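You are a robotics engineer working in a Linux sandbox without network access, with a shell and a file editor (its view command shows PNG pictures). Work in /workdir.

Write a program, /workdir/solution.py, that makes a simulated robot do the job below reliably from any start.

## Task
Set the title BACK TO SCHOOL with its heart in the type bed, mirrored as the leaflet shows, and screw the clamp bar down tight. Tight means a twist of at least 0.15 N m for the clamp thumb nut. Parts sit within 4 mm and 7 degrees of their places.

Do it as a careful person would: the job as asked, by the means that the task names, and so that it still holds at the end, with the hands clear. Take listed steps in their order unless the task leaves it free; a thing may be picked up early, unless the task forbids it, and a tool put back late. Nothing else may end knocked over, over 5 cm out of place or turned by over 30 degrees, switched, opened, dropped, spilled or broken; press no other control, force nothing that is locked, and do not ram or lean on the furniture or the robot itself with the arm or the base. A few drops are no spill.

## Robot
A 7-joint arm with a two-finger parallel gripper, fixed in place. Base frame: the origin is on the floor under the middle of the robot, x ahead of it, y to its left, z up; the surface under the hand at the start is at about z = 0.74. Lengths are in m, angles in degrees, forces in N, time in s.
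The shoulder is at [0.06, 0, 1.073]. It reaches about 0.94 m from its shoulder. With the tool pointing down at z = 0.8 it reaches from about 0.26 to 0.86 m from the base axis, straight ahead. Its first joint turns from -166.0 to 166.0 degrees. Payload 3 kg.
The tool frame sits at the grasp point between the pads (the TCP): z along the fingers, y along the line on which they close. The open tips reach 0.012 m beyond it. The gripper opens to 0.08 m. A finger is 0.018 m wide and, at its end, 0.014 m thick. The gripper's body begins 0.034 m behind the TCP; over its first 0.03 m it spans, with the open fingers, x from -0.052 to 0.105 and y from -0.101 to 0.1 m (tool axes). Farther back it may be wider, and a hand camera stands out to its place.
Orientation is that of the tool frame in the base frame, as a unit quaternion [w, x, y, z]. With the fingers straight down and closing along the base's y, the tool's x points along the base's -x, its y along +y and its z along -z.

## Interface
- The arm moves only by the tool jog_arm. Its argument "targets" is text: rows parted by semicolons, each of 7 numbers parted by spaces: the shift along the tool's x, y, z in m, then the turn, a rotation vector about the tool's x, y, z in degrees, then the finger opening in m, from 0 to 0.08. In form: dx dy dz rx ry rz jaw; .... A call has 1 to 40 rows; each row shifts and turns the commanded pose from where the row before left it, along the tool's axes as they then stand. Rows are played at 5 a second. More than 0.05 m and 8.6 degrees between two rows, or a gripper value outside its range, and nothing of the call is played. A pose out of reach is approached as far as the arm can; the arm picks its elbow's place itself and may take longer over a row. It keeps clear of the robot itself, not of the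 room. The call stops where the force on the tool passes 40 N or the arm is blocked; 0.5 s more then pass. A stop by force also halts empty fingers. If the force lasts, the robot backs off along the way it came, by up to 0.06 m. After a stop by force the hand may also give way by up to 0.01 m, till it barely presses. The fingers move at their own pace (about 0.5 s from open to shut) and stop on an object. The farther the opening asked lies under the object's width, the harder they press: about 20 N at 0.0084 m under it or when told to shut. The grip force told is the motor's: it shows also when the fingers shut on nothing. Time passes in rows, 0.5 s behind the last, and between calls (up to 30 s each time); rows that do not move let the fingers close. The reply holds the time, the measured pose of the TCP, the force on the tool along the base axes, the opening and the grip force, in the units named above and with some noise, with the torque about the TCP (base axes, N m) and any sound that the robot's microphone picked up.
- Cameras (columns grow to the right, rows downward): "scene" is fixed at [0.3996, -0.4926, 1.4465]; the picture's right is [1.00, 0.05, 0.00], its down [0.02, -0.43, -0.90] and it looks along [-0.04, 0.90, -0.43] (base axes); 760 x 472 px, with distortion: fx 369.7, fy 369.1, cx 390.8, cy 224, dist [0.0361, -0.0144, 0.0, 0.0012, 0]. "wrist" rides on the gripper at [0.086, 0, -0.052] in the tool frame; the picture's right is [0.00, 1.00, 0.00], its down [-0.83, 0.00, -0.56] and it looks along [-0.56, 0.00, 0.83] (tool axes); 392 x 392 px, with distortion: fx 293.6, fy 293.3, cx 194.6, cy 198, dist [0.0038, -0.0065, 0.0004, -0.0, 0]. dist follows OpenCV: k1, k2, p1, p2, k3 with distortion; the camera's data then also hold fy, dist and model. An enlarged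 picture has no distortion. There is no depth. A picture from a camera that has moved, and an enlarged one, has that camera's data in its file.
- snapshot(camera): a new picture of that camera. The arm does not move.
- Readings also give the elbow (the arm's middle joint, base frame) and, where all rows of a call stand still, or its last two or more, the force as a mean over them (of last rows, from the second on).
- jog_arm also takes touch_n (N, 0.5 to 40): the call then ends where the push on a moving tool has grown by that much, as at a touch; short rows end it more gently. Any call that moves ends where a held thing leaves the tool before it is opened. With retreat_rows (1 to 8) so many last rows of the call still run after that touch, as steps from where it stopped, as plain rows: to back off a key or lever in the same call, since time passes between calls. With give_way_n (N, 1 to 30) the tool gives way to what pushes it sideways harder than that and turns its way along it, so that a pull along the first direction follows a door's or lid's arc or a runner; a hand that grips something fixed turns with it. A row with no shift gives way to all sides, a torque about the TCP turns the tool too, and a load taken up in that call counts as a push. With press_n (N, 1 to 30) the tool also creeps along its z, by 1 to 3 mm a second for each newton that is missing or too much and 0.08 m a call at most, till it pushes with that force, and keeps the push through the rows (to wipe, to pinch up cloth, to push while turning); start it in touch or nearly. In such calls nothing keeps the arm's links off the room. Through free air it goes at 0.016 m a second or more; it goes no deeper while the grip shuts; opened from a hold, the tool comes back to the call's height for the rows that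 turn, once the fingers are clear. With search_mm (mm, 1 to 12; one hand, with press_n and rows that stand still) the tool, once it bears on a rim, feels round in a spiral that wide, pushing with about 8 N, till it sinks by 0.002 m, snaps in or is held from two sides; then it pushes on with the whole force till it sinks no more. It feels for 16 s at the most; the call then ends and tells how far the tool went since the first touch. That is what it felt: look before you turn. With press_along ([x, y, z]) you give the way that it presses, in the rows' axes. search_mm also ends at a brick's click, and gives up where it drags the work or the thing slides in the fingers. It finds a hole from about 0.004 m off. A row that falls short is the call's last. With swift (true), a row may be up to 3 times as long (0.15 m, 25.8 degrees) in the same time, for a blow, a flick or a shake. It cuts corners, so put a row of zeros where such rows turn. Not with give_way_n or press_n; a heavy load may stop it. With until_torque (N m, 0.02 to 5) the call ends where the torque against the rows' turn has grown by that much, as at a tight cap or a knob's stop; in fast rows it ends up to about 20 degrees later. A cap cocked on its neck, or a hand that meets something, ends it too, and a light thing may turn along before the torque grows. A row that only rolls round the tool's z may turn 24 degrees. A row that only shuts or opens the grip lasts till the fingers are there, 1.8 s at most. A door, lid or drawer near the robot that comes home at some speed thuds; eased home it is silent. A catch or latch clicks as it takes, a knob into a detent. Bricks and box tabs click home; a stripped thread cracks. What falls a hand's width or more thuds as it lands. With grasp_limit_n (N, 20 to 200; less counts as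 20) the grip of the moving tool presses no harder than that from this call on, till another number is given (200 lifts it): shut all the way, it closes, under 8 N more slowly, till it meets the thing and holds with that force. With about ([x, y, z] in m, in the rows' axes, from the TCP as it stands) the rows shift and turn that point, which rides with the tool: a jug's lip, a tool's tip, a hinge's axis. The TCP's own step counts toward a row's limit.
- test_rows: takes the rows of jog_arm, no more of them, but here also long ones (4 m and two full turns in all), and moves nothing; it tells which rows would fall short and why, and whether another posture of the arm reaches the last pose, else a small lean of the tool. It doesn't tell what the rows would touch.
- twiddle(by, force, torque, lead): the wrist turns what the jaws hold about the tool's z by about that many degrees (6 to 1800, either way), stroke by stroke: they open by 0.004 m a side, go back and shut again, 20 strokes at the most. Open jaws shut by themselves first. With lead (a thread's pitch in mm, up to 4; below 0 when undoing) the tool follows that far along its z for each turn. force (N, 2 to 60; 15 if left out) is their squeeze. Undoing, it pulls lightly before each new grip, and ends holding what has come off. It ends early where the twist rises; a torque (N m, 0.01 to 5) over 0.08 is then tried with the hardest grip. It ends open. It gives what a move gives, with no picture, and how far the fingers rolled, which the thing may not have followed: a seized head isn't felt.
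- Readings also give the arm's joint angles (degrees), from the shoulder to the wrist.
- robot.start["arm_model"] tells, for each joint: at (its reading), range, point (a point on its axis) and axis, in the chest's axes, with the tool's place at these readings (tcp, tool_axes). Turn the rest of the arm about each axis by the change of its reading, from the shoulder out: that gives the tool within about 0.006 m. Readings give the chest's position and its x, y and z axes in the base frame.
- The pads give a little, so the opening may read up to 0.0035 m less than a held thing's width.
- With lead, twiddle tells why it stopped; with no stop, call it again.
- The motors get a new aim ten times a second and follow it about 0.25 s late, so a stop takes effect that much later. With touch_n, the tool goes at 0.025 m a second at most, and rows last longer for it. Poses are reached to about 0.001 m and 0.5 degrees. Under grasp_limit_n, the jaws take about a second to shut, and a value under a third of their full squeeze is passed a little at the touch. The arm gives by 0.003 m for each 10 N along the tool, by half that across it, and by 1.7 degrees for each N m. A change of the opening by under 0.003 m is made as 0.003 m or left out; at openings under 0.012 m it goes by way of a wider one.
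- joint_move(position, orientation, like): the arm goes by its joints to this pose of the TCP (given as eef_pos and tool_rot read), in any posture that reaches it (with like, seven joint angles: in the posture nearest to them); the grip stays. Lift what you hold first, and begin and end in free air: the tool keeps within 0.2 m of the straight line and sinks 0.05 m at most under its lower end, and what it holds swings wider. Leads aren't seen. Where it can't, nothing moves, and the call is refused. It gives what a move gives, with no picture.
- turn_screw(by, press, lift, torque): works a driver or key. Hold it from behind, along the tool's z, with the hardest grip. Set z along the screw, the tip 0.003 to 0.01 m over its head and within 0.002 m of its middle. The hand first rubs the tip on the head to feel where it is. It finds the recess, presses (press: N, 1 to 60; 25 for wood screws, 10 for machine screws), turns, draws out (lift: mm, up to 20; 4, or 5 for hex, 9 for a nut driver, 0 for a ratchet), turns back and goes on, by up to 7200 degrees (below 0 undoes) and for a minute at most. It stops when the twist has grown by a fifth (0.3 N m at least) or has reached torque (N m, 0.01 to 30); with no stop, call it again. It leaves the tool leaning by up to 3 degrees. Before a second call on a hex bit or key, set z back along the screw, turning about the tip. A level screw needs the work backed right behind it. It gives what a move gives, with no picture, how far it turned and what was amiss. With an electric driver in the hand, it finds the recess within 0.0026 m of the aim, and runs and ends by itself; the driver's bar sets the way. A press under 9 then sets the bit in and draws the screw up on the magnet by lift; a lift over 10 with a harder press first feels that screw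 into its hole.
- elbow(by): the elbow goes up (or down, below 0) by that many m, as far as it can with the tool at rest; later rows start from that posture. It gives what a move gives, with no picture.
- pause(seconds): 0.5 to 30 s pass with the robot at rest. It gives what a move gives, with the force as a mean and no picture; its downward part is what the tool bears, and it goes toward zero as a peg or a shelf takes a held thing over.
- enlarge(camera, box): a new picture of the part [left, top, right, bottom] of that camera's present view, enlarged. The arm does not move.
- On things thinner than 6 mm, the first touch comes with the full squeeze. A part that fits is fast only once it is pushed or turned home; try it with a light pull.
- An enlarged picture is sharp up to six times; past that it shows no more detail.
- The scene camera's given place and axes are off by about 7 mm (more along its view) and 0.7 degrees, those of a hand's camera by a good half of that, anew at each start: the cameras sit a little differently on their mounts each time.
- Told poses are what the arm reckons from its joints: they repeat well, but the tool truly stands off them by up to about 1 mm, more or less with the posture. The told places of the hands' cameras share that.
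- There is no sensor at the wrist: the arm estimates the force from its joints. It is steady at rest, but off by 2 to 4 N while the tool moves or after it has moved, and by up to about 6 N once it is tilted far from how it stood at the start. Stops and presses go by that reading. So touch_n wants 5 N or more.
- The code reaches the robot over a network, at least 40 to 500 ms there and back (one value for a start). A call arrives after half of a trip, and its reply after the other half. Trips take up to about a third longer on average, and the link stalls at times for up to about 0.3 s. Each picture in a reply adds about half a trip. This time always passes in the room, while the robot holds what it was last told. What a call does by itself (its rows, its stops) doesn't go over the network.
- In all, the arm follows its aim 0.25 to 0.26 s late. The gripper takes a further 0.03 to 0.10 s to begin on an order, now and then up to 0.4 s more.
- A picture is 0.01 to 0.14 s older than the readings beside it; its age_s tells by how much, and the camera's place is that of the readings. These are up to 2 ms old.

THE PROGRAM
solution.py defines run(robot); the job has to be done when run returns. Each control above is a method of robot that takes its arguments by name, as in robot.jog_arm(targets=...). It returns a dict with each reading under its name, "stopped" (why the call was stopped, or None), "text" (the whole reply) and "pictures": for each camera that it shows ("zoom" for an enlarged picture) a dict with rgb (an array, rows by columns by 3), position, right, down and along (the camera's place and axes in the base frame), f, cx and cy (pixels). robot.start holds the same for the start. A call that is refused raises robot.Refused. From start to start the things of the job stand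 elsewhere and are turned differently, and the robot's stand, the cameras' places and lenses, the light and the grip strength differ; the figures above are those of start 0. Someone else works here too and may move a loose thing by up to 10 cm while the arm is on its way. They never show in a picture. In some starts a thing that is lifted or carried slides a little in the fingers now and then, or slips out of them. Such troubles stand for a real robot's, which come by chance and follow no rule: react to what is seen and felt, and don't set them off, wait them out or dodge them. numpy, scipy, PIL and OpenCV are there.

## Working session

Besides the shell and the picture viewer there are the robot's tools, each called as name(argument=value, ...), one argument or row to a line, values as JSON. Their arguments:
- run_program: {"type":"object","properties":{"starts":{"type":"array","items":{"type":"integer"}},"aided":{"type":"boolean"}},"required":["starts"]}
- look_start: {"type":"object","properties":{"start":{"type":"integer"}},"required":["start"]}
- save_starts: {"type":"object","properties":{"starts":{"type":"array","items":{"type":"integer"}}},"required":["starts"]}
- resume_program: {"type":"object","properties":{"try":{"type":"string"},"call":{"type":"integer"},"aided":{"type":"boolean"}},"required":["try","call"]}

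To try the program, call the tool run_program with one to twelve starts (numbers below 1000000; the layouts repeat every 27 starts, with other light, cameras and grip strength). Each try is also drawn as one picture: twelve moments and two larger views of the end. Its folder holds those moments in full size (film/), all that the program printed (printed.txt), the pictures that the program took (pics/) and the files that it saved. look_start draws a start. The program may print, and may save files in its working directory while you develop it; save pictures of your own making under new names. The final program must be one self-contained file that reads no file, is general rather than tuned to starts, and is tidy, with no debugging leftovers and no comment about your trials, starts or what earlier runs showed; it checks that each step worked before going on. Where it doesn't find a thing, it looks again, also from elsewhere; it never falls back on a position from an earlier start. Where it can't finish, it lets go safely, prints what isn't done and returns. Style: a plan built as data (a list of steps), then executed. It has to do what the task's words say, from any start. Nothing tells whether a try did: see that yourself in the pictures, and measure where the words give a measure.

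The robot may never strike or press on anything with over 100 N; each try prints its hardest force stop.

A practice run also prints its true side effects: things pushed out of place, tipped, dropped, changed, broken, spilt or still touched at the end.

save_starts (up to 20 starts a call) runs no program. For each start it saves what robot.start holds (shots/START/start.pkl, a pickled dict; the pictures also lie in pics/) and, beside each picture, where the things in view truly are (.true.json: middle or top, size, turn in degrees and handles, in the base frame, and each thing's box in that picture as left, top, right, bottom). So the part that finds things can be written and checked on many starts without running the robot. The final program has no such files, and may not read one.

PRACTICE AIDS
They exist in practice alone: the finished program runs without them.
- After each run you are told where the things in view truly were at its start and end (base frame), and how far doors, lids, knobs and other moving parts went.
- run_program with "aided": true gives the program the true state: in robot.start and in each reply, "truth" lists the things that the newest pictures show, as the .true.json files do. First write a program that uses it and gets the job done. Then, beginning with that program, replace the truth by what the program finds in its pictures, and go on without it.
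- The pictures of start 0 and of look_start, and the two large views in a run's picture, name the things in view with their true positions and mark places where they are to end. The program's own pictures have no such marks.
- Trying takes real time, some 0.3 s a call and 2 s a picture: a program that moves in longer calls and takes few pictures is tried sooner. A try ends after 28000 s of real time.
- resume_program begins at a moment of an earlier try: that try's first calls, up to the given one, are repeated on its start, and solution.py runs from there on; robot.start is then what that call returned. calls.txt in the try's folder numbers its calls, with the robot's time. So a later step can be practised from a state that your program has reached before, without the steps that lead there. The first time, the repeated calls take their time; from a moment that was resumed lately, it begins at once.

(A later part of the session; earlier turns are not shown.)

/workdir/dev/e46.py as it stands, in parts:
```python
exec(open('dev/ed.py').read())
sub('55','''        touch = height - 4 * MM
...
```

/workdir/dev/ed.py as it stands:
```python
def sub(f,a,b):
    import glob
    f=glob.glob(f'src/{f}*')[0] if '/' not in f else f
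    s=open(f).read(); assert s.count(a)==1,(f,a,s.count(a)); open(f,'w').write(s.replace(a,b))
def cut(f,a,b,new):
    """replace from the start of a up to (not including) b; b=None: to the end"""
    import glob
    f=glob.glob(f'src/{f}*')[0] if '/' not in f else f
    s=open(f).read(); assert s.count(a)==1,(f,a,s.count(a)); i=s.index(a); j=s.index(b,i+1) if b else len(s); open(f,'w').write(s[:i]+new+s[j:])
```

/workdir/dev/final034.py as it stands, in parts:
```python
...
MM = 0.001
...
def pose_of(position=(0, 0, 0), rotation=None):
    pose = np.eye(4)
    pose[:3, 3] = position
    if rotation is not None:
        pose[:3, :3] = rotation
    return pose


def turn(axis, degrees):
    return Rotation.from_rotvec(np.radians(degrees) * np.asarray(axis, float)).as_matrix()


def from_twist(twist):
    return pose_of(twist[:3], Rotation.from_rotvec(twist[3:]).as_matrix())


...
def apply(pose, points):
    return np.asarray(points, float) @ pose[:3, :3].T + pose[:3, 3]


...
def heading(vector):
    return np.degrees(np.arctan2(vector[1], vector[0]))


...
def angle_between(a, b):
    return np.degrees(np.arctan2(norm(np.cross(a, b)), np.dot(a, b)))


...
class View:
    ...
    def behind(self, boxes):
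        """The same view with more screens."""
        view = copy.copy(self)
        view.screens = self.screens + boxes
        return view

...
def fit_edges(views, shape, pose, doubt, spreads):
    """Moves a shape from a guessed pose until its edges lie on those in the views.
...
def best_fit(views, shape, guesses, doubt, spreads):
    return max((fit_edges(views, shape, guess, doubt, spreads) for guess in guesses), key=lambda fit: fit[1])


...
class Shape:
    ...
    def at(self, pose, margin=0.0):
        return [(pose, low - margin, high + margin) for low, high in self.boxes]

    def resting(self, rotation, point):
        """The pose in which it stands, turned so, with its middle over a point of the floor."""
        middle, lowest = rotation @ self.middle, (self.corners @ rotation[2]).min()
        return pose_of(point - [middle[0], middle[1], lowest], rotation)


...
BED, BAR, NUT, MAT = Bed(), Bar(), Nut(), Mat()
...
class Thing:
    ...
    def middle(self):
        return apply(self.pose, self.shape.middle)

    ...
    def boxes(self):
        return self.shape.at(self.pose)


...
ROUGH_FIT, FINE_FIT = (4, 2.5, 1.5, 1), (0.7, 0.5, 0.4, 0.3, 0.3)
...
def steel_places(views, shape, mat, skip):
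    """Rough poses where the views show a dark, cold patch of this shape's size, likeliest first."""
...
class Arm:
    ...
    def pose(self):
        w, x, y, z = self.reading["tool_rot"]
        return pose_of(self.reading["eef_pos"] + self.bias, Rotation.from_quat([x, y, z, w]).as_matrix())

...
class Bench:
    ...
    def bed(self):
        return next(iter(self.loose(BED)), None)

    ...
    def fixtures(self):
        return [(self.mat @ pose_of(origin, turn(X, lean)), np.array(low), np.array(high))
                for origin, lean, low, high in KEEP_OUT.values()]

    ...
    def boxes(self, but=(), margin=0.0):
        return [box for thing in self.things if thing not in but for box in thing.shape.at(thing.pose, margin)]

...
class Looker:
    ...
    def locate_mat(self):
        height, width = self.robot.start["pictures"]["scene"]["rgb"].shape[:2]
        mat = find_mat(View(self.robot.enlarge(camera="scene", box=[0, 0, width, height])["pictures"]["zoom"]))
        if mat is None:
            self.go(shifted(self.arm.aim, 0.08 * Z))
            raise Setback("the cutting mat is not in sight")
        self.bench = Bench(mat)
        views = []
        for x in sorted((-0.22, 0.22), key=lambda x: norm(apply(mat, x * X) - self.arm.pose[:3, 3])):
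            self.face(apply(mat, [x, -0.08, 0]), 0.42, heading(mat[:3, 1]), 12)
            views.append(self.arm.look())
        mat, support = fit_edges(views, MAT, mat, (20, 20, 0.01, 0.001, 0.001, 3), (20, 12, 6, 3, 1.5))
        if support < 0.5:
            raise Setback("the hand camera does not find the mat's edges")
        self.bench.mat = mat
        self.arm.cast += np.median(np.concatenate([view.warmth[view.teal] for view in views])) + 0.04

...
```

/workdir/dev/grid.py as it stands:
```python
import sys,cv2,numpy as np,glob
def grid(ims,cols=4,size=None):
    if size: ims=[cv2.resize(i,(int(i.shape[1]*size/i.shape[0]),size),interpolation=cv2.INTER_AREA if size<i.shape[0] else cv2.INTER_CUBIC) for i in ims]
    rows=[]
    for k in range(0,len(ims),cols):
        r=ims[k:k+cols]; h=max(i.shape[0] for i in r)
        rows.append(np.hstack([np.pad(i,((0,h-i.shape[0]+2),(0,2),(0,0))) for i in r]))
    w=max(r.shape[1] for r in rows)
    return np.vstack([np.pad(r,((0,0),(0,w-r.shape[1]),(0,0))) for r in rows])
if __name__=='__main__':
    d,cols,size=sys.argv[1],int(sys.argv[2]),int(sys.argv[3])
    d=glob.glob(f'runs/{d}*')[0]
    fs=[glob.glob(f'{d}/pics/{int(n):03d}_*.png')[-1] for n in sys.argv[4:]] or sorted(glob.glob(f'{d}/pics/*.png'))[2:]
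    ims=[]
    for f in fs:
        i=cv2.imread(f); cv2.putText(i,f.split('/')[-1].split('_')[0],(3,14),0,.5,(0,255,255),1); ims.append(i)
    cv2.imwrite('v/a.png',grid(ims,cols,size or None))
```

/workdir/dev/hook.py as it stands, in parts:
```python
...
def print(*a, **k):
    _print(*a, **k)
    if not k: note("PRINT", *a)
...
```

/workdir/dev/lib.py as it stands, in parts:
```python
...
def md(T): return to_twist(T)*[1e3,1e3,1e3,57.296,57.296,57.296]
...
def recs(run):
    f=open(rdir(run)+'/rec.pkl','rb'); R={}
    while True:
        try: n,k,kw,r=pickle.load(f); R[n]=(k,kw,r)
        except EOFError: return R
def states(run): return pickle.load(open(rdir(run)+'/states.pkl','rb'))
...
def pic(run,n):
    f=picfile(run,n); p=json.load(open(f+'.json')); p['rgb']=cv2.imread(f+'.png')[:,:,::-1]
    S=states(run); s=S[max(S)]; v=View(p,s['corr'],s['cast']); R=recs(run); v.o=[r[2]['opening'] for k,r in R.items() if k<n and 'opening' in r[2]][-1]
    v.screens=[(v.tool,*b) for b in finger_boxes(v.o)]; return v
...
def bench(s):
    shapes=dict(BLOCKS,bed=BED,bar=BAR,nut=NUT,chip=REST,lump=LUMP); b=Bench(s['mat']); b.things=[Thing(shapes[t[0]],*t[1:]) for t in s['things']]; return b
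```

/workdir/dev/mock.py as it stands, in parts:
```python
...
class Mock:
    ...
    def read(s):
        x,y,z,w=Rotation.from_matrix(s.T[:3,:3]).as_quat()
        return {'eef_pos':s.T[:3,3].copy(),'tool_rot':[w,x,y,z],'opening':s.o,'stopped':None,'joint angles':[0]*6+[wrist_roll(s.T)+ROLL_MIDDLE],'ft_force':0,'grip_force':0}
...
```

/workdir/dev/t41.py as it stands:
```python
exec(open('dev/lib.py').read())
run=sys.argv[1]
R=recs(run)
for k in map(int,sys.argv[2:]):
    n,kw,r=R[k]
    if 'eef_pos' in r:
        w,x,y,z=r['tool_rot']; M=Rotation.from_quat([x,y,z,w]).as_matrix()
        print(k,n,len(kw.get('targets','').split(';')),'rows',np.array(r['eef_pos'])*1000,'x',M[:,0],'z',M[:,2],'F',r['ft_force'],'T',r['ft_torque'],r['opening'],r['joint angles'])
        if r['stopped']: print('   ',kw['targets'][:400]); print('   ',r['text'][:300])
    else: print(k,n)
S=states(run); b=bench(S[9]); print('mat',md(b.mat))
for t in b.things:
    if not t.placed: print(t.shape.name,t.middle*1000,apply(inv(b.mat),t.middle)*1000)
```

run_program(
  starts=[231,258,226,223],
  aided=true,
)

```text
start 231: the program ran to its end; ended at 1213 s after 644 calls; force stops 0; side effects: none; picture: runs/035_start231/film.png
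truly, at the start (base frame, m): steel type bed middle [0.499, 0.414, 0.759], turned 46.0 degrees; letter b type block middle [0.61, 0.646, 0.758], turned 106.0 degrees; letter a type block middle [0.714, 0.284, 0.758], turned -173.0 degrees; letter c type block middle [0.507, 0.596, 0.758], turned 15.0 degrees; letter k type block middle [0.431, 0.601, 0.758], turned -117.0 degrees; heart type block middle [0.591, 0.254, 0.752], turned 93.0 degrees; letter t type block middle [0.534, 0.278, 0.752], turned -35.0 degrees; letter o type block middle [0.4, 0.568, 0.758], turned 114.0 degrees; letter s type block middle [0.736, 0.479, 0.758], turned 121.0 degrees; letter c type block middle [0.371, 0.497, 0.752], turned 170.0 degrees; letter h type block middle [0.75, 0.412, 0.758], turned -80.0 degrees; letter o type block middle [0.436, 0.525, 0.758], turned -87.0 degrees; letter o type block middle [0.882, 0.263, 0.752], turned 15.0 degrees; letter l type block middle [0.402, 0.71, 0.758], turned -51.0 degrees; black clamp bar middle [0.58, 0.58, 0.759], turned -45.0 degrees; clamp thumb nut middle [0.429, 0.668, 0.751], turned 29.0 degrees
truly, at the end (base frame, m): steel type bed middle [0.498, 0.413, 0.759], turned 45.0 degrees; letter b type block middle [0.525, 0.47, 0.768], turned 45.0 degrees; letter a type block middle [0.512, 0.457, 0.768], turned 45.0 degrees; letter c type block middle [0.534, 0.419, 0.767], turned 45.0 degrees; letter k type block middle [0.485, 0.43, 0.767], turned 45.0 degrees; heart type block middle [0.471, 0.416, 0.766], turned 45.0 degrees; letter t type block middle [0.457, 0.402, 0.765], turned 45.0 degrees; letter o type block middle [0.507, 0.392, 0.766], turned 45.0 degrees; letter s type block middle [0.546, 0.431, 0.768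], turned 45.0 degrees; letter c type block middle [0.498, 0.443, 0.767], turned 45.0 degrees; letter h type block middle [0.521, 0.406, 0.767], turned 45.0 degrees; letter o type block middle [0.442, 0.387, 0.765], turned -135.0 degrees; letter o type block middle [0.494, 0.379, 0.766], turned -135.0 degrees; letter l type block middle [0.481, 0.365, 0.765], turned 45.0 degrees; black clamp bar middle [0.498, 0.412, 0.767], turned 44.0 degrees; clamp thumb nut middle [0.423, 0.338, 0.767], turned -14.0 degrees
set O in the short pocket: the arm was stopped (stopped in row 8: the force on the tool changed by as much as was asked; the commanded pose now lies on the row's line, as far along as the tool got)
set O in the short pocket: the fingers met something on their way in
set O in the short pocket: the arm was stopped (stopped in row 7: the force on the tool changed by as much as was asked; the commanded pose now lies on the row's line, as far along as the tool got)
set O in the short pocket: the arm was stopped (stopped in row 9: the force on the tool changed by as much as was asked; the commanded pose now lies on the row's line, as far along as the tool got)
The title is set and clamped.
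recheck 1 0.98 [] (0.15, True, 2.0, []) (0.2, True, 21.0, []) (0.25, False, 40.0, []) 24.8
recheck -1 0.25 [([0.423, 0.338, 0.767], -13.0)] (0.15, True, 1.0, [-13.0]) (0.2, True, 2.0, [-13.0]) (0.25, False, 40.0, [-14.0]) 24.7

start 258: the program ran to its end; ended at 1641 s after 700 calls; force stops 0; side effects: none; picture: runs/035_start258/film.png
truly, at the start (base frame, m): steel type bed middle [0.499, 0.414, 0.759], turned 46.0 degrees; letter b type block middle [0.61, 0.646, 0.758], turned 106.0 degrees; letter a type block middle [0.714, 0.284, 0.758], turned -173.0 degrees; letter c type block middle [0.507, 0.596, 0.758], turned 15.0 degrees; letter k type block middle [0.431, 0.601, 0.758], turned -117.0 degrees; heart type block middle [0.591, 0.254, 0.752], turned 93.0 degrees; letter t type block middle [0.534, 0.278, 0.752], turned -35.0 degrees; letter o type block middle [0.4, 0.568, 0.758], turned 114.0 degrees; letter s type block middle [0.736, 0.479, 0.758], turned 121.0 degrees; letter c type block middle [0.371, 0.497, 0.752], turned 170.0 degrees; letter h type block middle [0.75, 0.412, 0.758], turned -80.0 degrees; letter o type block middle [0.436, 0.525, 0.758], turned -87.0 degrees; letter o type block middle [0.882, 0.263, 0.752], turned 15.0 degrees; letter l type block middle [0.402, 0.71, 0.758], turned -51.0 degrees; black clamp bar middle [0.58, 0.58, 0.759], turned -45.0 degrees; clamp thumb nut middle [0.429, 0.668, 0.751], turned 29.0 degrees
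truly, at the end (base frame, m): steel type bed middle [0.5, 0.413, 0.759], turned 44.0 degrees; letter b type block middle [0.527, 0.469, 0.768], turned 44.0 degrees; letter a type block middle [0.514, 0.457, 0.768], turned 44.0 degrees; letter c type block middle [0.535, 0.419, 0.767], turned 44.0 degrees; letter k type block middle [0.486, 0.431, 0.767], turned 44.0 degrees; heart type block middle [0.472, 0.416, 0.766], turned 44.0 degrees; letter t type block middle [0.458, 0.402, 0.765], turned 44.0 degrees; letter o type block middle [0.508, 0.393, 0.766], turned 44.0 degrees; letter s type block middle [0.547, 0.431, 0.768], turned 44.0 degrees; letter c type block middle [0.5, 0.443, 0.767], turned 44.0 degrees; letter h type block middle [0.522, 0.406, 0.767], turned 44.0 degrees; letter o type block middle [0.444, 0.388, 0.765], turned -136.0 degrees; letter o type block middle [0.494, 0.379, 0.766], turned 44.0 degrees; letter l type block middle [0.481, 0.366, 0.765], turned 45.0 degrees; black clamp bar middle [0.499, 0.412, 0.767], turned 44.0 degrees; clamp thumb nut middle [0.423, 0.339, 0.767], turned -15.0 degrees
tighten the left nut: the nut does not come tight
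The title is set and clamped.
recheck 1 0.45 [] (0.15, False, 40.0, []) (0.2, False, 40.0, []) (0.25, False, 40.0, []) 19.9
recheck -1 0.8 [([0.423, 0.339, 0.767], -14.0)] (0.15, True, 2.0, [-15.0]) (0.2, False, 40.0, [-15.0]) (0.25, False, 40.0, [-15.0]) 20.3

start 226: the program ran to its end; ended at 1149 s after 580 calls; force stops 0; side effects: none; picture: runs/035_start226/film.png
truly, at the start (base frame, m): steel type bed middle [0.505, 0.304, 0.759], turned 82.0 degrees; letter b type block middle [0.633, 0.532, 0.758], turned -71.0 degrees; letter a type block middle [0.744, 0.056, 0.752], turned 111.0 degrees; letter c type block middle [0.641, 0.468, 0.758], turned -29.0 degrees; letter k type block middle [0.342, 0.53, 0.758], turned -59.0 degrees; heart type block middle [0.417, 0.165, 0.752], turned 44.0 degrees; letter t type block middle [0.605, 0.026, 0.752], turned -49.0 degrees; letter o type block middle [0.405, 0.443, 0.758], turned -131.0 degrees; letter s type block middle [0.704, 0.402, 0.758], turned 57.0 degrees; letter c type block middle [0.281, 0.502, 0.758], turned -160.0 degrees; letter h type block middle [0.765, 0.264, 0.758], turned -167.0 degrees; letter o type block middle [0.314, 0.634, 0.758], turned -45.0 degrees; letter o type block middle [0.625, 0.134, 0.755], turned -77.0 degrees; letter l type block middle [0.398, 0.627, 0.758], turned -59.0 degrees; black clamp bar middle [0.544, 0.474, 0.759], turned -45.0 degrees; clamp thumb nut middle [0.469, 0.654, 0.751], turned 105.0 degrees
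truly, at the end (base frame, m): steel type bed middle [0.504, 0.304, 0.759], turned 82.0 degrees; letter b type block middle [0.491, 0.366, 0.768], turned 82.0 degrees; letter a type block middle [0.488, 0.348, 0.768], turned 82.0 degrees; letter c type block middle [0.486, 0.329, 0.767], turned 82.0 degrees; letter k type block middle [0.484, 0.31, 0.767], turned 82.0 degrees; heart type block middle [0.481, 0.29, 0.766], turned 82.0 degrees; letter t type block middle [0.478, 0.27, 0.766], turned 82.0 degrees; letter o type block middle [0.475, 0.249, 0.766], turned -97.0 degrees; letter s type block middle [0.532, 0.348, 0.768], turned 82.0 degrees; letter c type block middle [0.53, 0.331, 0.768], turned 82.0 degrees; letter h type block middle [0.527, 0.313, 0.768], turned 82.0 degrees; letter o type block middle [0.522, 0.274, 0.767], turned -99.0 degrees; letter o type block middle [0.524, 0.293, 0.767], turned 82.0 degrees; letter l type block middle [0.519, 0.256, 0.767], turned 82.0 degrees; black clamp bar middle [0.539, 0.463, 0.758], turned -44.0 degrees; clamp thumb nut middle [0.469, 0.654, 0.751], turned 105.0 degrees
set A in the long pocket: the fingers met something on their way in
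lay the clamp bar on: the arm was stopped (stopped in row 6: the held thing left the tool; the commanded pose is now the measured one)
lay the clamp bar on: the bar is nowhere to be seen
lay the clamp bar on: the bar is nowhere to be seen
lay the clamp bar on: the bar is nowhere to be seen
lay the clamp bar on: the bar is nowhere to be seen
lay the clamp bar on: the bar is nowhere to be seen
Not done: lay the clamp bar on; seat the clamp bar; start the right nut; tighten the right nut; start the left nut; tighten the left nut; inspect the work

start 223: the program ran to its end; ended at 1379 s after 698 calls; force stops 0; side effects: none; picture: runs/035_start223/film.png
truly, at the start (base frame, m): steel type bed middle [0.477, 0.477, 0.761], turned -45.0 degrees; letter b type block middle [0.554, 0.602, 0.758], turned -176.0 degrees; letter a type block middle [0.684, 0.217, 0.758], turned -50.0 degrees; letter c type block middle [0.65, 0.534, 0.758], turned 58.0 degrees; letter k type block middle [0.329, 0.595, 0.758], turned -7.0 degrees; heart type block middle [0.718, 0.278, 0.758], turned -12.0 degrees; letter t type block middle [0.556, 0.304, 0.758], turned -48.0 degrees; letter o type block middle [0.24, 0.584, 0.754], turned -103.0 degrees; letter s type block middle [0.677, 0.565, 0.758], turned 97.0 degrees; letter c type block middle [0.209, 0.646, 0.758], turned -1.0 degrees; letter h type block middle [0.801, 0.225, 0.75], turned 159.0 degrees; letter o type block middle [0.229, 0.459, 0.752], turned 159.0 degrees; letter o type block middle [0.752, 0.329, 0.758], turned -31.0 degrees; letter l type block middle [0.533, 0.709, 0.758], turned 146.0 degrees; black clamp bar middle [0.544, 0.544, 0.759], turned -45.0 degrees; clamp thumb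 nut middle [0.436, 0.709, 0.751], turned 73.0 degrees
truly, at the end (base frame, m): steel type bed middle [0.477, 0.477, 0.761], turned -45.0 degrees; letter b type block middle [0.535, 0.45, 0.769], turned -45.0 degrees; letter a type block middle [0.521, 0.463, 0.769], turned -45.0 degrees; letter c type block middle [0.508, 0.476, 0.769], turned -45.0 degrees; letter k type block middle [0.495, 0.489, 0.769], turned -45.0 degrees; heart type block middle [0.48, 0.504, 0.769], turned -45.0 degrees; letter t type block middle [0.466, 0.518, 0.769], turned -45.0 degrees; letter o type block middle [0.457, 0.468, 0.769], turned 135.0 degrees; letter s type block middle [0.496, 0.429, 0.769], turned -45.0 degrees; letter c type block middle [0.484, 0.441, 0.769], turned -45.0 degrees; letter h type block middle [0.471, 0.454, 0.769], turned -45.0 degrees; letter o type block middle [0.452, 0.532, 0.769], turned 135.0 degrees; letter o type block middle [0.443, 0.481, 0.769], turned -45.0 degrees; letter l type block middle [0.429, 0.495, 0.769], turned -45.0 degrees; black clamp bar middle [0.477, 0.477, 0.769], turned 135.0 degrees; clamp thumb nut middle [0.402, 0.551, 0.772], turned 2.0 degrees
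set H in the short pocket: the arm was stopped (stopped in row 12: the held thing left the tool; the commanded pose is now the measured one)
set H in the short pocket: the arm was stopped (stopped in row 5: the held thing left the tool; the commanded pose is now the measured one)
The title is set and clamped.
recheck 1 0.62 [] (0.15, True, 2.0, []) (0.2, False, 40.0, []) (0.25, False, 40.0, []) 22.8
recheck -1 0.68 [([0.402, 0.552, 0.772], 3.0)] (0.15, True, 1.0, [3.0]) (0.2, False, 40.0, [3.0]) (0.25, False, 40.0, [2.0]) 23.4
```

```bash
cd /workdir
for d in runs/02[3-7]_* runs/035*; do grep -m3 " shut " $d/notes.txt 2>/dev/null | tail -1 | awk '{printf "%s ", $5}'; done | tr ' ' '\n' | sort -n | tr '\n' ' '; echo
awk '/===== 18 /{p=1} p' runs/035_start226/notes.txt | grep -v identify | sed 's/np.float64//g' | cut -c1-330 | head -16
echo; awk '/===== 14 /{p=1} /===== 16 /{p=0} p' runs/035_start231/notes.txt | grep -v -e identify -e settle | cut -c1-150 | sed -n 10,50p
python3 - <<'E'
exec(open('dev/lib.py').read())
R=recs('035_start226'); last=None
for k,(n,kw,r) in R.items():
    t=[(x['centre'],x['yaw'],x.get('tilt')) for x in r.get('truth',[]) if 'bar' in x['name']]
    if t and t!=last: print(k,t); last=t
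R=recs('035_start258')
print([(k,kw['torque'],bool(r['stopped']),r['fingers rolled']) for k,(n,kw,r) in R.items() if n=='twiddle'])
E
```

```text
20.2 20.4 21 21.1 22 22.6 22.7 22.9 23 23.7 23.9 24.6 24.9 25 25.2 26.2 26.6 27 28.9 29 29.6 29.9 30 30.1 30.4 32.2 32.7 32.8 32.9 33 33.1 33.4 35.1 35.8 36.2 37.4 37.5 38.1 38.2 38.3 38.5 38.7 38.9 39.2 39.4 39.6 40 40.3 40.9 42 42.6 43.6 44.1 
#428 ===== 18 lay the clamp bar on robot 794s real 611s
#432 grasp True [22. -0. 18.] [ 0. -0. -1.] 0.028 0.5969
#434 examine bar@[543.4 474.3 759. ] yaw -44.8 tilt 0.0 m 0.85 [ 0.12  0.42 -0.76 -0.    0.01  0.24]
#435 grasp True [22.  0. 18.] [ 0.  0. -1.] 0.028 0.5976
#438 shut 0.0155 0.016 39.1 [-0.9   0.14 -0.26  0.06 -0.15 -0.1 ]
#439 stopped: stopped in row 6: the held thing left the tool; the commanded pose is now the measured one
#439 PRINT lay the clamp bar on: the arm was stopped (stopped in row 6: the held thing left the tool; the commanded pose is now the measured one)
#444 steel [(0.51), (0.56), (0.54), (0.56), (0.52), (0.63), (0.59), (0.52), (0.58), (0.55), (0.57), (0.59)] bar@[555.6 440.4 756.2] yaw -45.7 tilt 90.2 m 0.63
#448 grasp False [20.82  6.95  6.5 ] [ 0. -0. -1.] 0.02 0.5825
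#450 examine bar@[561.9 437.4 751.7] yaw -40.2 tilt 90.4 m 0.48 [  5.24 -17.04  10.61 179.45  -8.34  -8.53]
#453 steel [(0.55), (0.53), (0.55), (0.5), (0.52), (0.51), (0.58), (0.51), (0.52), (0.57), (0.59), (0.59)] bar@[521.3 486.8 768.5] yaw -44.3 tilt 89.9 m 0.59
#456 steel [(0.57), (0.52), (0.59), (0.5), (0.51), (0.52), (0.59), (0.5), (0.55), (0.56), (0.57), (0.52)] bar@[566.2 437.6 756.6] yaw -38.1 tilt 164.8 m 0.59
#478 steel [(0.82), (0.82)] bed@[503.3 303.9 759.7] yaw 82.4 tilt 1.3 m 0.82
#478 steel [(0.51), (0.5), (0.54), (0.46), (0.44), (0.47), (0.45), (0.45), (0.42), (0.46), (0.46), (0.41)] bar@[538.9 468.2 743.9] yaw -43.8 tilt 179.8 m 0.54
#478 PRINT lay the clamp bar on: the bar is nowhere to be seen
#481 steel [] None

#327 placed O [-0.4   0.    0.25 -0.03 -1.96  0.95] 0.8803
#327 ===== 15 set O in the short pocket robot 448s real 384s
#328 grasp False [-1.65 -0.   21.86] [ 0.5   0.   -0.87] 0.031 0.7009
#331 examine O@[880.8 262.7 752.8] yaw 15.1 tilt 1.0 m 0.90 [ 1.58 -1.99 -0.33 -0.58  0.84 -0.21]
#332 grasp False [-2.7  -0.   22.09] [ 0.57  0.   -0.82] 0.031 0.6948
#333 stopped: stopped in row 8: the force on the tool changed by as much as was asked; the commanded pose now lies on the row's line, as far along as 
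#333 PRINT set O in the short pocket: the arm was stopped (stopped in row 8: the force on the tool changed by as much as was asked; the commanded pose
#335 grasp False [-2.62  1.08 23.3 ] [-0.42 -0.1  -0.9 ] 0.03744 0.7107
#338 examine O@[881.4 263.8 752.2] yaw -164.7 tilt 1.5 m 0.86 [   1.33    1.     -0.52    2.36   -0.29 -179.81]
#339 grasp False [ 2.35 -1.08 23.37] [-0.42 -0.11 -0.9 ] 0.03749 0.7118
#341 stopped: stopped in row 5: the force on the tool changed by as much as was asked; the commanded pose now lies on the row's line, as far along as 
#342 PRINT set O in the short pocket: the fingers met something on their way in
#343 grasp False [ 4.7   0.06 23.5 ] [-0.42  0.1  -0.9 ] 0.0406 0.7073
#346 examine O@[881.5 263.9 752.2] yaw 15.2 tilt 1.5 m 0.86 [ -0.06  -0.02   0.02  -0.     0.05 179.92]
#347 grasp False [-4.7  -0.06 23.5 ] [-0.42  0.1  -0.9 ] 0.0406 0.7074
#348 stopped: stopped in row 7: the force on the tool changed by as much as was asked; the commanded pose now lies on the row's line, as far along as 
#348 PRINT set O in the short pocket: the arm was stopped (stopped in row 7: the force on the tool changed by as much as was asked; the commanded pose
#350 grasp False [-1.29  0.62 21.9 ] [ 0.5   0.   -0.87] 0.04114 0.7099
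#353 examine O@[880.6 262.7 753.2] yaw -164.9 tilt 2.4 m 0.90 [ -1.91  -0.74   0.98   5.99  -0.89 179.82]
#354 grasp False [ 4.94  0.05 22.27] [ 0.42 -0.11 -0.9 ] 0.04068 0.7064
#356 stopped: stopped in row 9: the force on the tool changed by as much as was asked; the commanded pose now lies on the row's line, as far along as 
#356 PRINT set O in the short pocket: the arm was stopped (stopped in row 9: the force on the tool changed by as much as was asked; the commanded pose
#358 grasp False [ 2.75  0.64 23.44] [ 0.7  -0.11 -0.7 ] 0.04068 0.6882
#361 examine O@[881.3 262.9 752.6] yaw 15.0 tilt 0.3 m 0.87 [ -1.21   0.1   -0.53   3.25  -0.49 179.84]
#362 grasp False [-3.69 -0.35 23.55] [ 0.7 -0.1 -0.7] 0.04064 0.6878
#365 shut 0.0236 0.024 25.3 [ 0.84  0.08 -0.38  0.03  0.02  0.14]
#367 set down [759.19 254.14 770.58] [ 0.71 -0.   -0.71]
#369 stopped: stopped in row 14: the force on the tool changed by as much as was asked; the commanded pose now lies on the row's line, as far along as
#369 down [-0.18  0.19  0.36  0.04 -0.23  0.14] stopped in row 14: the force on the tool changed by as much as was asked; the commanded pose now lies 
#373 grasp True [-1.3  0.  20. ] [ 0.  0. -1.] 0.036 0.6677
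#376 examine O@[764.2 254.2 759.8] yaw 180.0 tilt 1.4 m 0.89 [  1.46   0.16   2.29   2.17   0.28 179.64]
#377 grasp True [-1.3  0.  20. ] [-0.02  0.   -1.  ] 0.036 0.6739
#380 shut 0.0232 0.024 24.6 [ 0.76 -0.97  0.09 -0.04  0.24  0.07]
#384 bed [ 0.28  0.    0.07 -0.02 -0.    0.02] 0.8708
#385 in hand [-0.01  0.05 -0.68  0.13 -0.02  0.26] 0.6473 0.0232
#387 lower 0.7 [-0.47  0.11  1.1   0.18  0.08  0.02] [0.1, -0.7, 1.2]
#388 slide [-0.05 -0.31  1.2   0.18  0.08  0.02] [-1.9, -2.6, -0.1]
#392 placed O [-0.47 -0.26  0.23 -0.01 -1.82  0.38] 0.8841
1 [([0.544, 0.474, 0.759], -45.0, 0)]
438 [([0.544, 0.474, 0.76], -45.0, 0)]
439 [([0.539, 0.463, 0.758], -44.0, 52)]
[(501, 0.16, True, 22.0), (507, 0.16, True, 21.0), (578, 0.16, False, 40.0), (585, 0.16, False, 40.0), (592, 0.16, False, 40.0), (599, 0.16, False, 40.0), (606, 0.16, False, 40.0), (613, 0.16, False, 40.0), (620, 0.16, False, 40.0), (627, 0.16, True, 2.0), (640, 0.16, True, 2.0), (646, 0.16, True, 1.0), (673, 0.15, False, 40.0), (675, 0.2, False, 40.0), (677, 0.25, False, 40.0), (690, 0.15, True, 2.0), (692, 0.2, False, 40.0), (694, 0.25, False, 40.0)]
```

```bash
cd /workdir && cat dev/t46.py; cat dev/g.py; python3 - <<'E'
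exec(open('dev/lib.py').read())
R=recs('035_start226'); print([k for k,r in R.items() if r[0]=='enlarge' and 438<k<480])
E
python3 dev/t41.py 035_start231 329 333 341 348 356 364 | cut -c1-260 | grep -v '^    '; python3 dev/g.py 035_start226 3 392 443 447 450
```

```text
exec(open('dev/lib.py').read())
import re
for d in sorted(glob.glob('runs/%s/notes.txt'%sys.argv[1])):
    run=d.split('/')[1]; R=recs(run); S=states(run)
    if 18 not in S: continue
    b=bench(S[18]); ks=[k for k,r in R.items() if r[0]=='enlarge']
    for m in list(re.finditer(r'#(\d+) examine bar@\[(.*?)\] yaw (\S+)',open(d).read()))[:3]:
        k=int(m[1]); k2=[q for q in ks if q<=k and R[q][1]['box'][2]-R[q][1]['box'][0]>380][-2:]
        T=pose_of(np.array(m[2].split(),float)*MM-6.5*MM*Z,turn(Z,float(m[3])))
        skip=[t for t in b.things if t.shape in (BAR,BED)]
        views=[pic(run,q).behind(b.boxes(skip)) for q in k2]
        tr=[t for t in R[k2[1]][2].get('truth',[]) if 'bar' in t['name']]
        out=[]; t0=time.time()
        for g in BAR.on_each_face(T):
            f=max((fit_steel(views,BAR,shifted(g,r*MM*Z),ROUGH_FIT+FINE_FIT) for r in (-6,0,6)),key=lambda f:f.match); out.append('%.2f z%.1f'%(f.match,f.middle[2]*1000))
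        print(run,k,tr and (tr[0]['tilt'],tr[0]['centre'][2]),out,'%.0fs'%(time.time()-t0),flush=True)
"""g.py RUN cols size calls... -> v/a.png"""
exec(open('dev/lib.py').read())
run=sys.argv[1]; ims=[]
for n in map(int,sys.argv[4:]):
    im=cv2.resize((255*(cv2.imread(picfile(run,n)+'.png')/255.)**.75).astype('u1'),(int(sys.argv[3]),)*2,interpolation=cv2.INTER_CUBIC); cv2.putText(im,str(n),(4,16),0,.55,(0,255,255),1); ims.append(im)
cv2.imwrite('v/a.png',grid(ims,int(sys.argv[2])))
[444, 447, 450, 453, 456, 459, 462, 465, 466, 467, 470, 471, 474, 475, 478]
329 jog_arm 25 rows [848.1 255.7 814.3] x [0.84 0.23 0.5 ] z [ 0.48  0.13 -0.87] F [-0.2, -1.3, 0.4] T [0.02, -0.07, 0.21] 0.0696 [4.6, 62.6, 17.0, 71.5, -36.4, 19.8, -155.1]
333 jog_arm 9 rows [860.2 257.1 798.5] x [0.8  0.23 0.56] z [ 0.54  0.13 -0.83] F [-0.1, -0.6, -0.5] T [-0.08, -0.13, 0.18] 0.0306 [7.4, 66.4, 12.9, 67.3, -38.5, 15.5, -151.7]
eef_pos: [0.8602, 0.2571, 0.7985]
tool_rot: [-0.027, 0.948, 0.127, 0.291]
ft_force: [-0.1, -0.6, -0.5]
ft_torque: [-0.08, -0.13, 0.18]
opening: 0.0306
grip_force: 0.0
joint angles: [7.4, 66.4, 12.9, 67.3, -38.5, 15.5, -151.7]
elbow: [0.3772, 0.0598, 1.126]
joints allow a turn about the 
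341 jog_arm 9 rows [871.3 264.2 785.1] x [-0.86 -0.29 -0.42] z [ 0.43  0.01 -0.9 ] F [-3.6, -1.3, 2.0] T [0.03, -0.39, 0.07] 0.0376 [29.3, 74.1, -19.1, 52.6, 14.2, 31.0, 0.4]
eef_pos: [0.8713, 0.2642, 0.7851]
tool_rot: [0.221, -0.142, 0.964, -0.026]
ft_force: [-3.6, -1.3, 2.0]
ft_torque: [0.03, -0.39, 0.07]
opening: 0.0376
grip_force: 0.0
joint angles: [29.3, 74.1, -19.1, 52.6, 14.2, 31.0, 0.4]
elbow: [0.3569, 0.136, 1.084]
joints allow a turn about the tool
348 jog_arm 8 rows [862.8 258.9 797.2] x [-0.91 -0.01 -0.42] z [ 0.42  0.11 -0.9 ] F [-1.2, -2.1, -0.5] T [0.21, -0.27, 0.13] 0.0406 [27.8, 68.3, -15.1, 61.0, 20.9, 27.2, 6.8]
eef_pos: [0.8628, 0.2589, 0.7972]
tool_rot: [0.216, -0.016, 0.975, 0.052]
ft_force: [-1.2, -2.1, -0.5]
ft_torque: [0.21, -0.27, 0.13]
opening: 0.0406
grip_force: 0.0
joint angles: [27.8, 68.3, -15.1, 61.0, 20.9, 27.2, 6.8]
elbow: [0.3559, 0.132, 1.116]
joints allow a turn about the tool
356 jog_arm 9 rows [865.5 257.6 796.5] x [0.9  0.01 0.43] z [ 0.42  0.1  -0.9 ] F [-1.7, -0.6, -1.1] T [-0.25, -0.23, 0.09] 0.0406 [7.4, 69.4, 16.6, 59.2, -29.3, 28.9, -148.9]
eef_pos: [0.8655, 0.2576, 0.7965]
tool_rot: [-0.05, 0.975, 0.015, 0.218]
ft_force: [-1.7, -0.6, -1.1]
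mean force: [-4.49, -1.66, 6.94]
ft_torque: [-0.25, -0.23, 0.09]
opening: 0.0406
grip_force: 0.1
joint angles: [7.4, 69.4, 16.6, 59.2, -29.3, 28.9, -148.9]
elbow: [0.3781, 0.065, 1.1102
364 jog_arm 9 rows [878.3 261.7 765.3] x [ 0.71 -0.04  0.7 ] z [ 0.7   0.11 -0.7 ] F [-2.6, -1.1, -0.2] T [0.14, -0.39, 0.09] 0.0406 [17.7, 75.8, -5.5, 57.5, -38.2, 2.4, -124.2]
mat [613.66 529.81 740.    -0.     0.   -44.95]
O [432.99 526.   758.95] [-125.17 -130.34   18.95]
L [399.43 710.75 758.24] [-279.44  -23.31   18.24]
nut [426.24 668.28 751.5 ] [-230.47  -34.42   11.5 ]
O [396.89 567.4  760.25] [-179.96 -126.55   20.25]
T [531.6  278.77 752.3 ] [ 119.29 -235.63   12.3 ]
O [878.64 264.05 753.08] [375.29  -0.86  13.08]
H [747.27 412.52 759.01] [177.42  11.4   19.01]
S [733.68 480.26 758.68] [119.95  49.73  18.68]
C [505.24 596.94 758.6 ] [-124.16  -29.09   18.6 ]
nut [662.76 417.03 752.14] [114.43 -45.12  12.14]
E [264.16 730.94 759.05] [-389.44 -104.59   19.05]
N [310.05 776.92 759.36] [-389.45  -39.63   19.36]
bed [497.6  414.71 759.37] [  -0.81 -163.45   19.37]
bar [577.33 580.66 759.69] [-61.64  10.32  19.69]Traceback (most recent call last):
  File "/workdir/dev/g.py", line 5, in <module>
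    im=cv2.resize((255*(cv2.imread(picfile(run,n)+'.png')/255.)**.75).astype('u1'),(int(sys.argv[3]),)*2,interpolation=cv2.INTER_CUBIC); cv2.putText(im,str(n),(4,16),0,.55,(0,255,255),1); ims.append(im)
                                   ~~~~~~~^^^^^^^
  File "<string>", line 24, in picfile
ValueError: 443 is not in list
```

```bash
cd /workdir && python3 dev/g.py 035_start226 3 392 444 447 450 && cp v/a.png v/b.png && python3 dev/g.py 035_start231 3 392 330 337 352 && python3 -c "
import cv2,numpy as np
cv2.imwrite('v/a.png',np.vstack([cv2.imread('v/b.png'),cv2.imread('v/a.png')]))"
```

```text
(no output)
```

View /workdir/v/a.png

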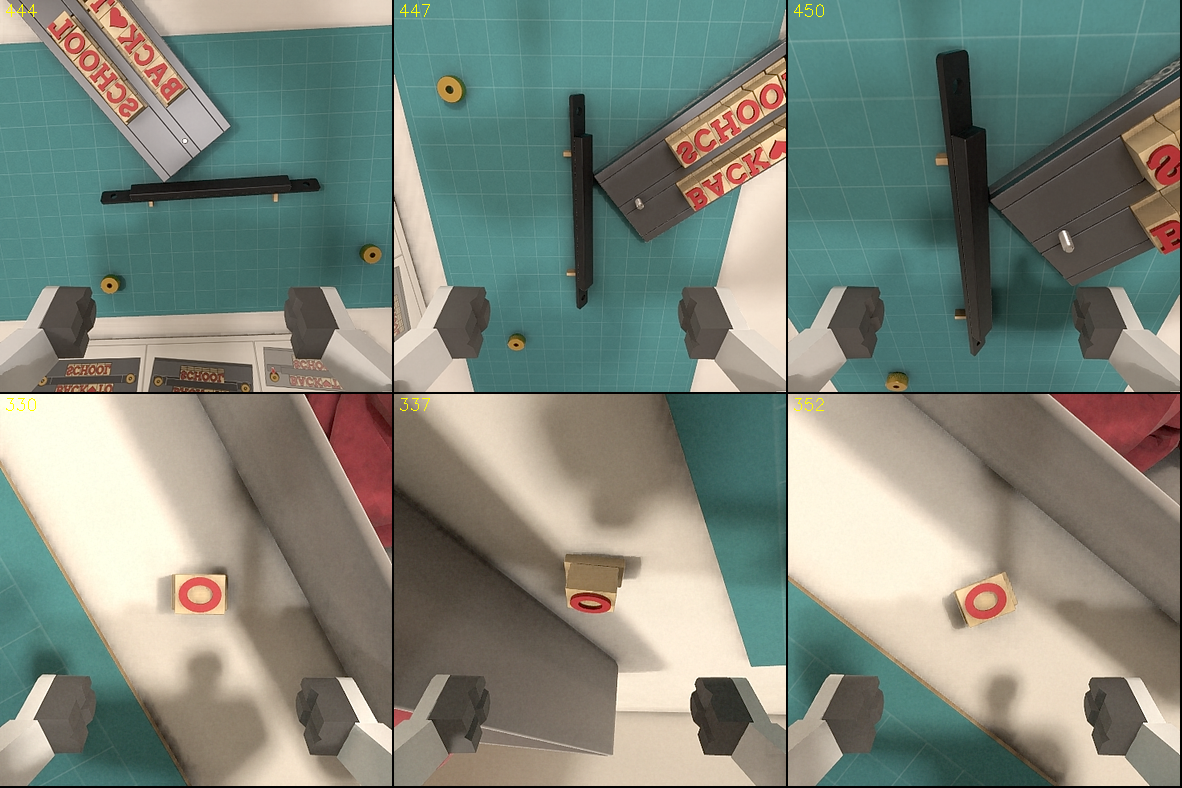

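```bash
cd /workdir && cat > dev/t50.py <<'E'
exec(open('dev/lib.py').read())
import re
rows=[]
for d in sorted(glob.glob('runs/02[3-7]_*/notes.txt')+glob.glob('runs/03[5-9]*/notes.txt')):
    run=d.split('/')[1]; m=re.search(r'#(\d+) mat \[(.*?)\] (\S+)',open(d).read())
    if not m: continue
    S=states(run); T=S[2]['mat']; rows.append((int(run[9:])%27,run[9:],'%.0f,%.0f'%tuple((T[:3,3]@T[:3,:3])[:2]*1000),'d%.0f'%float(m[2].split()[0]),m[3][:4]))
for L,g in itertools.groupby(sorted(rows),key=lambda r:r[0]): print(L,' | '.join(' '.join(r[1:]) for r in g))
E
python3 dev/t50.py; ls runs/035_start231/pics | head -20 | tr '\n' ' '; python3 - <<'E'
import cv2,glob,numpy as np,sys
sys.path.insert(0,'/workdir/dev'); from grid import grid
fs=sorted(glob.glob('/workdir/runs/035_start231/pics/*_zoom.png'),key=lambda f:int(f.split('/')[-1].split('_')[0]))[2:5]
cv2.imwrite('/workdir/v/a.png',grid([cv2.imread(f) for f in fs],3,360))
E
```

```text
0 189 -2,810 d2 0.88
1 109 -51,760 d-1 0.88 | 190 -53,758 d-15 0.87
2 191 -50,661 d2 0.87
3 111 -2,761 d-13 0.82 | 138 -3,758 d-10 0.79 | 165 -2,759 d5 0.81
4 139 99,708 d-5 0.80 | 166 98,709 d7 0.81
5 113 -38,709 d-18 0.80 | 140 -39,712 d-1 0.82 | 167 -38,710 d-10 0.81 | 194 -38,711 d-16 0.81
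6 195 48,658 d17 0.82
7 115 -2,759 d-1 0.87 | 196 -2,761 d11 0.87 | 223 -2,761 d3 0.87
8 116 46,760 d-8 0.87 | 197 50,761 d7 0.87
9 117 48,759 d-10 0.87 | 198 47,760 d-1 0.87
10 145 48,708 d1 0.83 | 172 48,709 d-15 0.85 | 226 49,709 d-9 0.84
11 119 49,759 d-6 0.88 | 146 48,759 d-10 0.86 | 173 46,759 d-5 0.85
12 147 97,660 d-3 0.81
13 175 98,708 d2 0.84
14 149 -51,709 d-17 0.88 | 176 -51,709 d-16 0.88
15 150 -1,809 d12 0.85 | 177 -2,811 d5 0.84 | 231 60,809 d5 0.74 | 258 -0,809 d1 0.84
16 178 48,709 d29 0.81 | 205 49,709 d-13 0.81
17 206 48,661 d-21 0.87
18 126 -1,759 d2 0.80 | 153 60,759 d9 0.68 | 180 -1,758 d-22 0.76
19 181 -52,710 d-12 0.86
20 128 -3,709 d-25 0.88 | 209 -2,711 d-9 0.88
21 129 -52,709 d-37 0.83 | 156 -52,708 d10 0.81
22 130 99,712 d-5 0.87
23 212 149,661 d4 0.87
24 159 -252,760 d-8 0.87 | 186 -252,760 d-34 0.86
25 160 150,659 d8 0.86
26 134 -53,758 d-10 0.88
000_scene.json 000_scene.png 000_wrist.json 000_wrist.png 001_wrist.json 001_wrist.png 003_zoom.json 003_zoom.png 004_zoom.json 004_zoom.png 005_zoom.json 005_zoom.png 009_zoom.json 009_zoom.png 012_zoom.json 012_zoom.png 016_zoom.json 016_zoom.png 017_zoom.json 017_zoom.png 
```

View /workdir/v/a.png

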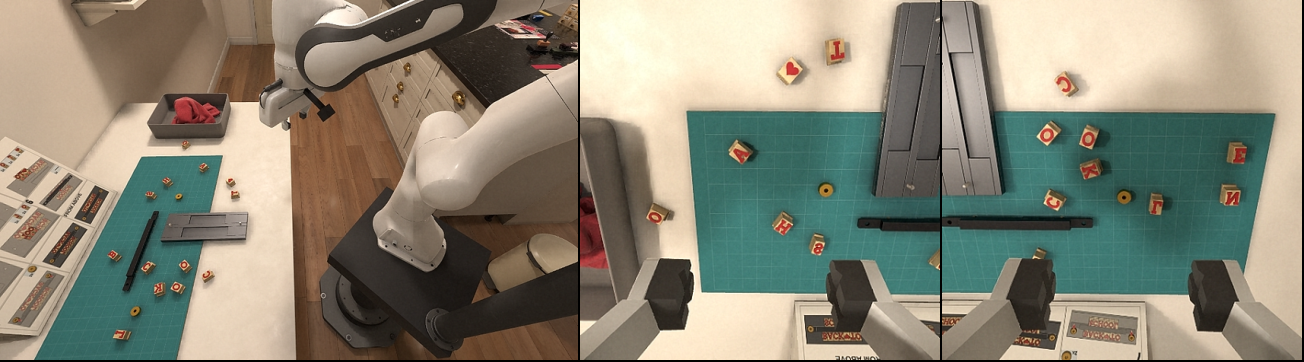

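```bash
cd /workdir && python3 - <<'E'
exec(open('dev/ed.py').read())
sub('60','''        mat, support = fit_edges(views, MAT, mat, (20, 20, 0.01, 0.001, 0.001, 3), (20, 12, 6, 3, 1.5))
''','''        guesses = [mat @ pose_of(x * MM * X) for x in range(-120, 121, 30)]  # the scene camera may miss one end
        mat, support = best_fit(views, MAT, guesses, (20, 20, 0.01, 0.001, 0.001, 3), (20, 12, 6, 3, 1.5))
''')
E
cat > dev/t51.py <<'E'
exec(open('dev/lib.py').read())
import re
out=[]
for d in sorted(glob.glob('runs/02[3-7]_*/notes.txt')+glob.glob('runs/03[5-9]*/notes.txt')):
    run=d.split('/')[1]; m=re.search(r'#(\d+) mat \[(.*?)\] (\S+)',open(d).read())
    if not m: continue
    S=states(run); T=S[2]['mat']; R=recs(run); ks=[k for k,r in R.items() if r[0]=='enlarge' and k<=int(m[1])][-2:]
    g=T@inv(from_twist(np.array(m[2].split(),float)/[1e3,1e3,1e3,57.3,57.3,57.3])); views=[pic(run,k) for k in ks]
    p,s=best_fit(views,MAT,[g@pose_of(x*MM*X) for x in range(-120,121,30)],(20,20,.01,.001,.001,3),(20,12,6,3,1.5))
    out.append('%s:%.0f,%.0f(%.2f)'%(run[9:],*md(inv(T)@p)[:2],s))
print(*out)
E
python3 dev/t51.py
cat > dev/t52.py <<'E'
exec(open('dev/lib.py').read())
def fs(views,guess,spreads,dr):
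    guesses=[guess@pose_of(spreads[0]*MM*np.array([x,y,0])) for x in (-1,0,1) for y in (-1,0,1)]
    return best_fit(views,BAR,guesses,(6,6,4,dr,3,3),spreads)
def rolled(pose,rolls):
    level,foot=turn(Z,heading(pose[:3,0])),apply(pose,BAR.middle)-BAR.middle[2]*Z
    return [pose_of(foot,level)@BAR.resting(turn(X,r),0*Z) for r in rolls]
run='035_start226'; b=bench(states(run)[18]); skip=[t for t in b.things if t.shape in (BAR,BED)]
for ks,sp in (((444,),ROUGH_FIT),((453,),ROUGH_FIT),((447,450),ROUGH_FIT+FINE_FIT)):
    views=[pic(run,q).behind(b.boxes(skip)) for q in ks]
    places=list(steel_places(views,BAR,b.mat,b.fixtures()+BED.at(b.bed.pose,3*MM)))
    print(ks,[md(p)[[0,1,5]] for p in places])
    for dr in (.01,8):
        t0=time.time(); o=[]
        for r,g in zip(range(0,360,30),rolled(places[0],range(0,360,30))):
            p,s=fs(views,g,sp,dr); o.append('%d>%.0f:%.2f z%.0f'%(r,angle_between(p[:3,2],Z),s,apply(p,BAR.middle)[2]*1000))
        print(dr,' | '.join(o),'%.0fs'%(time.time()-t0))
E
python3 dev/t52.py
```

```text
109:-0,-0(0.89) 111:-0,0(0.82) 113:-0,0(0.80) 115:-0,0(0.87) 116:0,-0(0.88) 117:-0,0(0.88) 119:-0,0(0.88) 126:-0,-0(0.81) 128:-0,-0(0.88) 129:-0,0(0.84) 130:-0,0(0.87) 134:0,0(0.88) 138:-0,0(0.80) 139:0,-0(0.81) 140:-0,0(0.83) 145:0,-0(0.84) 146:0,-0(0.87) 147:-0,0(0.81) 149:-0,-0(0.88) 150:-0,-0(0.85) 153:-63,0(0.80) 156:0,-0(0.82) 159:0,0(0.87) 160:0,-0(0.86) 165:0,0(0.81) 166:-0,-0(0.81) 167:-0,0(0.82) 172:-0,0(0.85) 173:-0,0(0.85) 175:-0,-0(0.85) 176:-0,0(0.88) 177:-0,0(0.84) 178:0,0(0.81) 180:-0,-0(0.77) 181:-0,-0(0.87) 186:0,-0(0.87) 189:-0,-0(0.89) 190:-0,-0(0.88) 191:-0,-0(0.88) 194:-0,0(0.82) 195:-0,0(0.83) 196:-0,0(0.88) 197:0,-0(0.88) 198:-0,-0(0.88) 205:-0,0(0.81) 206:-0,0(0.88) 209:0,0(0.89) 212:-0,-0(0.87) 223:-0,0(0.88) 226:-0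,-0(0.85) 231:-62,-0(0.85) 258:0,0(0.84)
(444,) [array([538.53, 464.25, -42.96]), array([561.17, 441.63, -42.96]), array([515.89, 486.86, -42.96])]
0.01 0>0:0.51 z759 | 30>30:0.64 z759 | 60>60:0.70 z758 | 90>90:0.56 z752 | 120>120:0.52 z765 | 150>150:0.66 z754 | 180>177:0.54 z749 | 210>149:0.60 z757 | 240>119:0.57 z753 | 270>90:0.56 z753 | 300>60:0.54 z758 | 330>30:0.58 z759 3s
8 0>45:0.75 z758 | 30>46:0.75 z758 | 60>46:0.75 z758 | 90>49:0.74 z758 | 120>141:0.66 z755 | 150>141:0.67 z758 | 180>142:0.67 z755 | 210>157:0.61 z758 | 240>166:0.67 z749 | 270>82:0.59 z753 | 300>76:0.69 z754 | 330>76:0.72 z754 4s
(453,) [array([538.53, 464.25, -42.96]), array([561.17, 441.63, -42.96]), array([515.89, 486.86, -42.96])]
0.01 0>2:0.55 z755 | 30>30:0.65 z759 | 60>60:0.69 z758 | 90>90:0.53 z756 | 120>120:0.48 z757 | 150>150:0.61 z753 | 180>177:0.55 z748 | 210>150:0.60 z749 | 240>120:0.51 z752 | 270>90:0.50 z754 | 300>60:0.56 z760 | 330>30:0.54 z759 4s
8 0>46:0.75 z758 | 30>46:0.76 z758 | 60>46:0.75 z758 | 90>47:0.75 z758 | 120>144:0.64 z754 | 150>165:0.65 z751 | 180>165:0.64 z751 | 210>145:0.61 z751 | 240>163:0.68 z749 | 270>74:0.69 z756 | 300>74:0.67 z755 | 330>75:0.70 z754 3s
(447, 450) [array([541.36, 461.42, -42.96]), array([564.  , 438.81, -42.96]), array([518.72, 484.03, -42.96])]
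0.01 0>3:0.52 z751 | 30>30:0.56 z760 | 60>60:0.66 z760 | 90>90:0.52 z753 | 120>120:0.52 z771 | 150>150:0.54 z758 | 180>177:0.54 z743 | 210>150:0.53 z749 | 240>119:0.52 z766 | 270>90:0.51 z759 | 300>60:0.48 z759 | 330>30:0.44 z761 16s
8 0>7:0.57 z752 | 30>52:0.73 z759 | 60>52:0.73 z759 | 90>97:0.59 z739 | 120>133:0.63 z762 | 150>133:0.63 z760 | 180>134:0.63 z760 | 210>169:0.55 z747 | 240>125:0.53 z762 | 270>87:0.53 z758 | 300>87:0.52 z758 | 330>20:0.49 z757 16s
```

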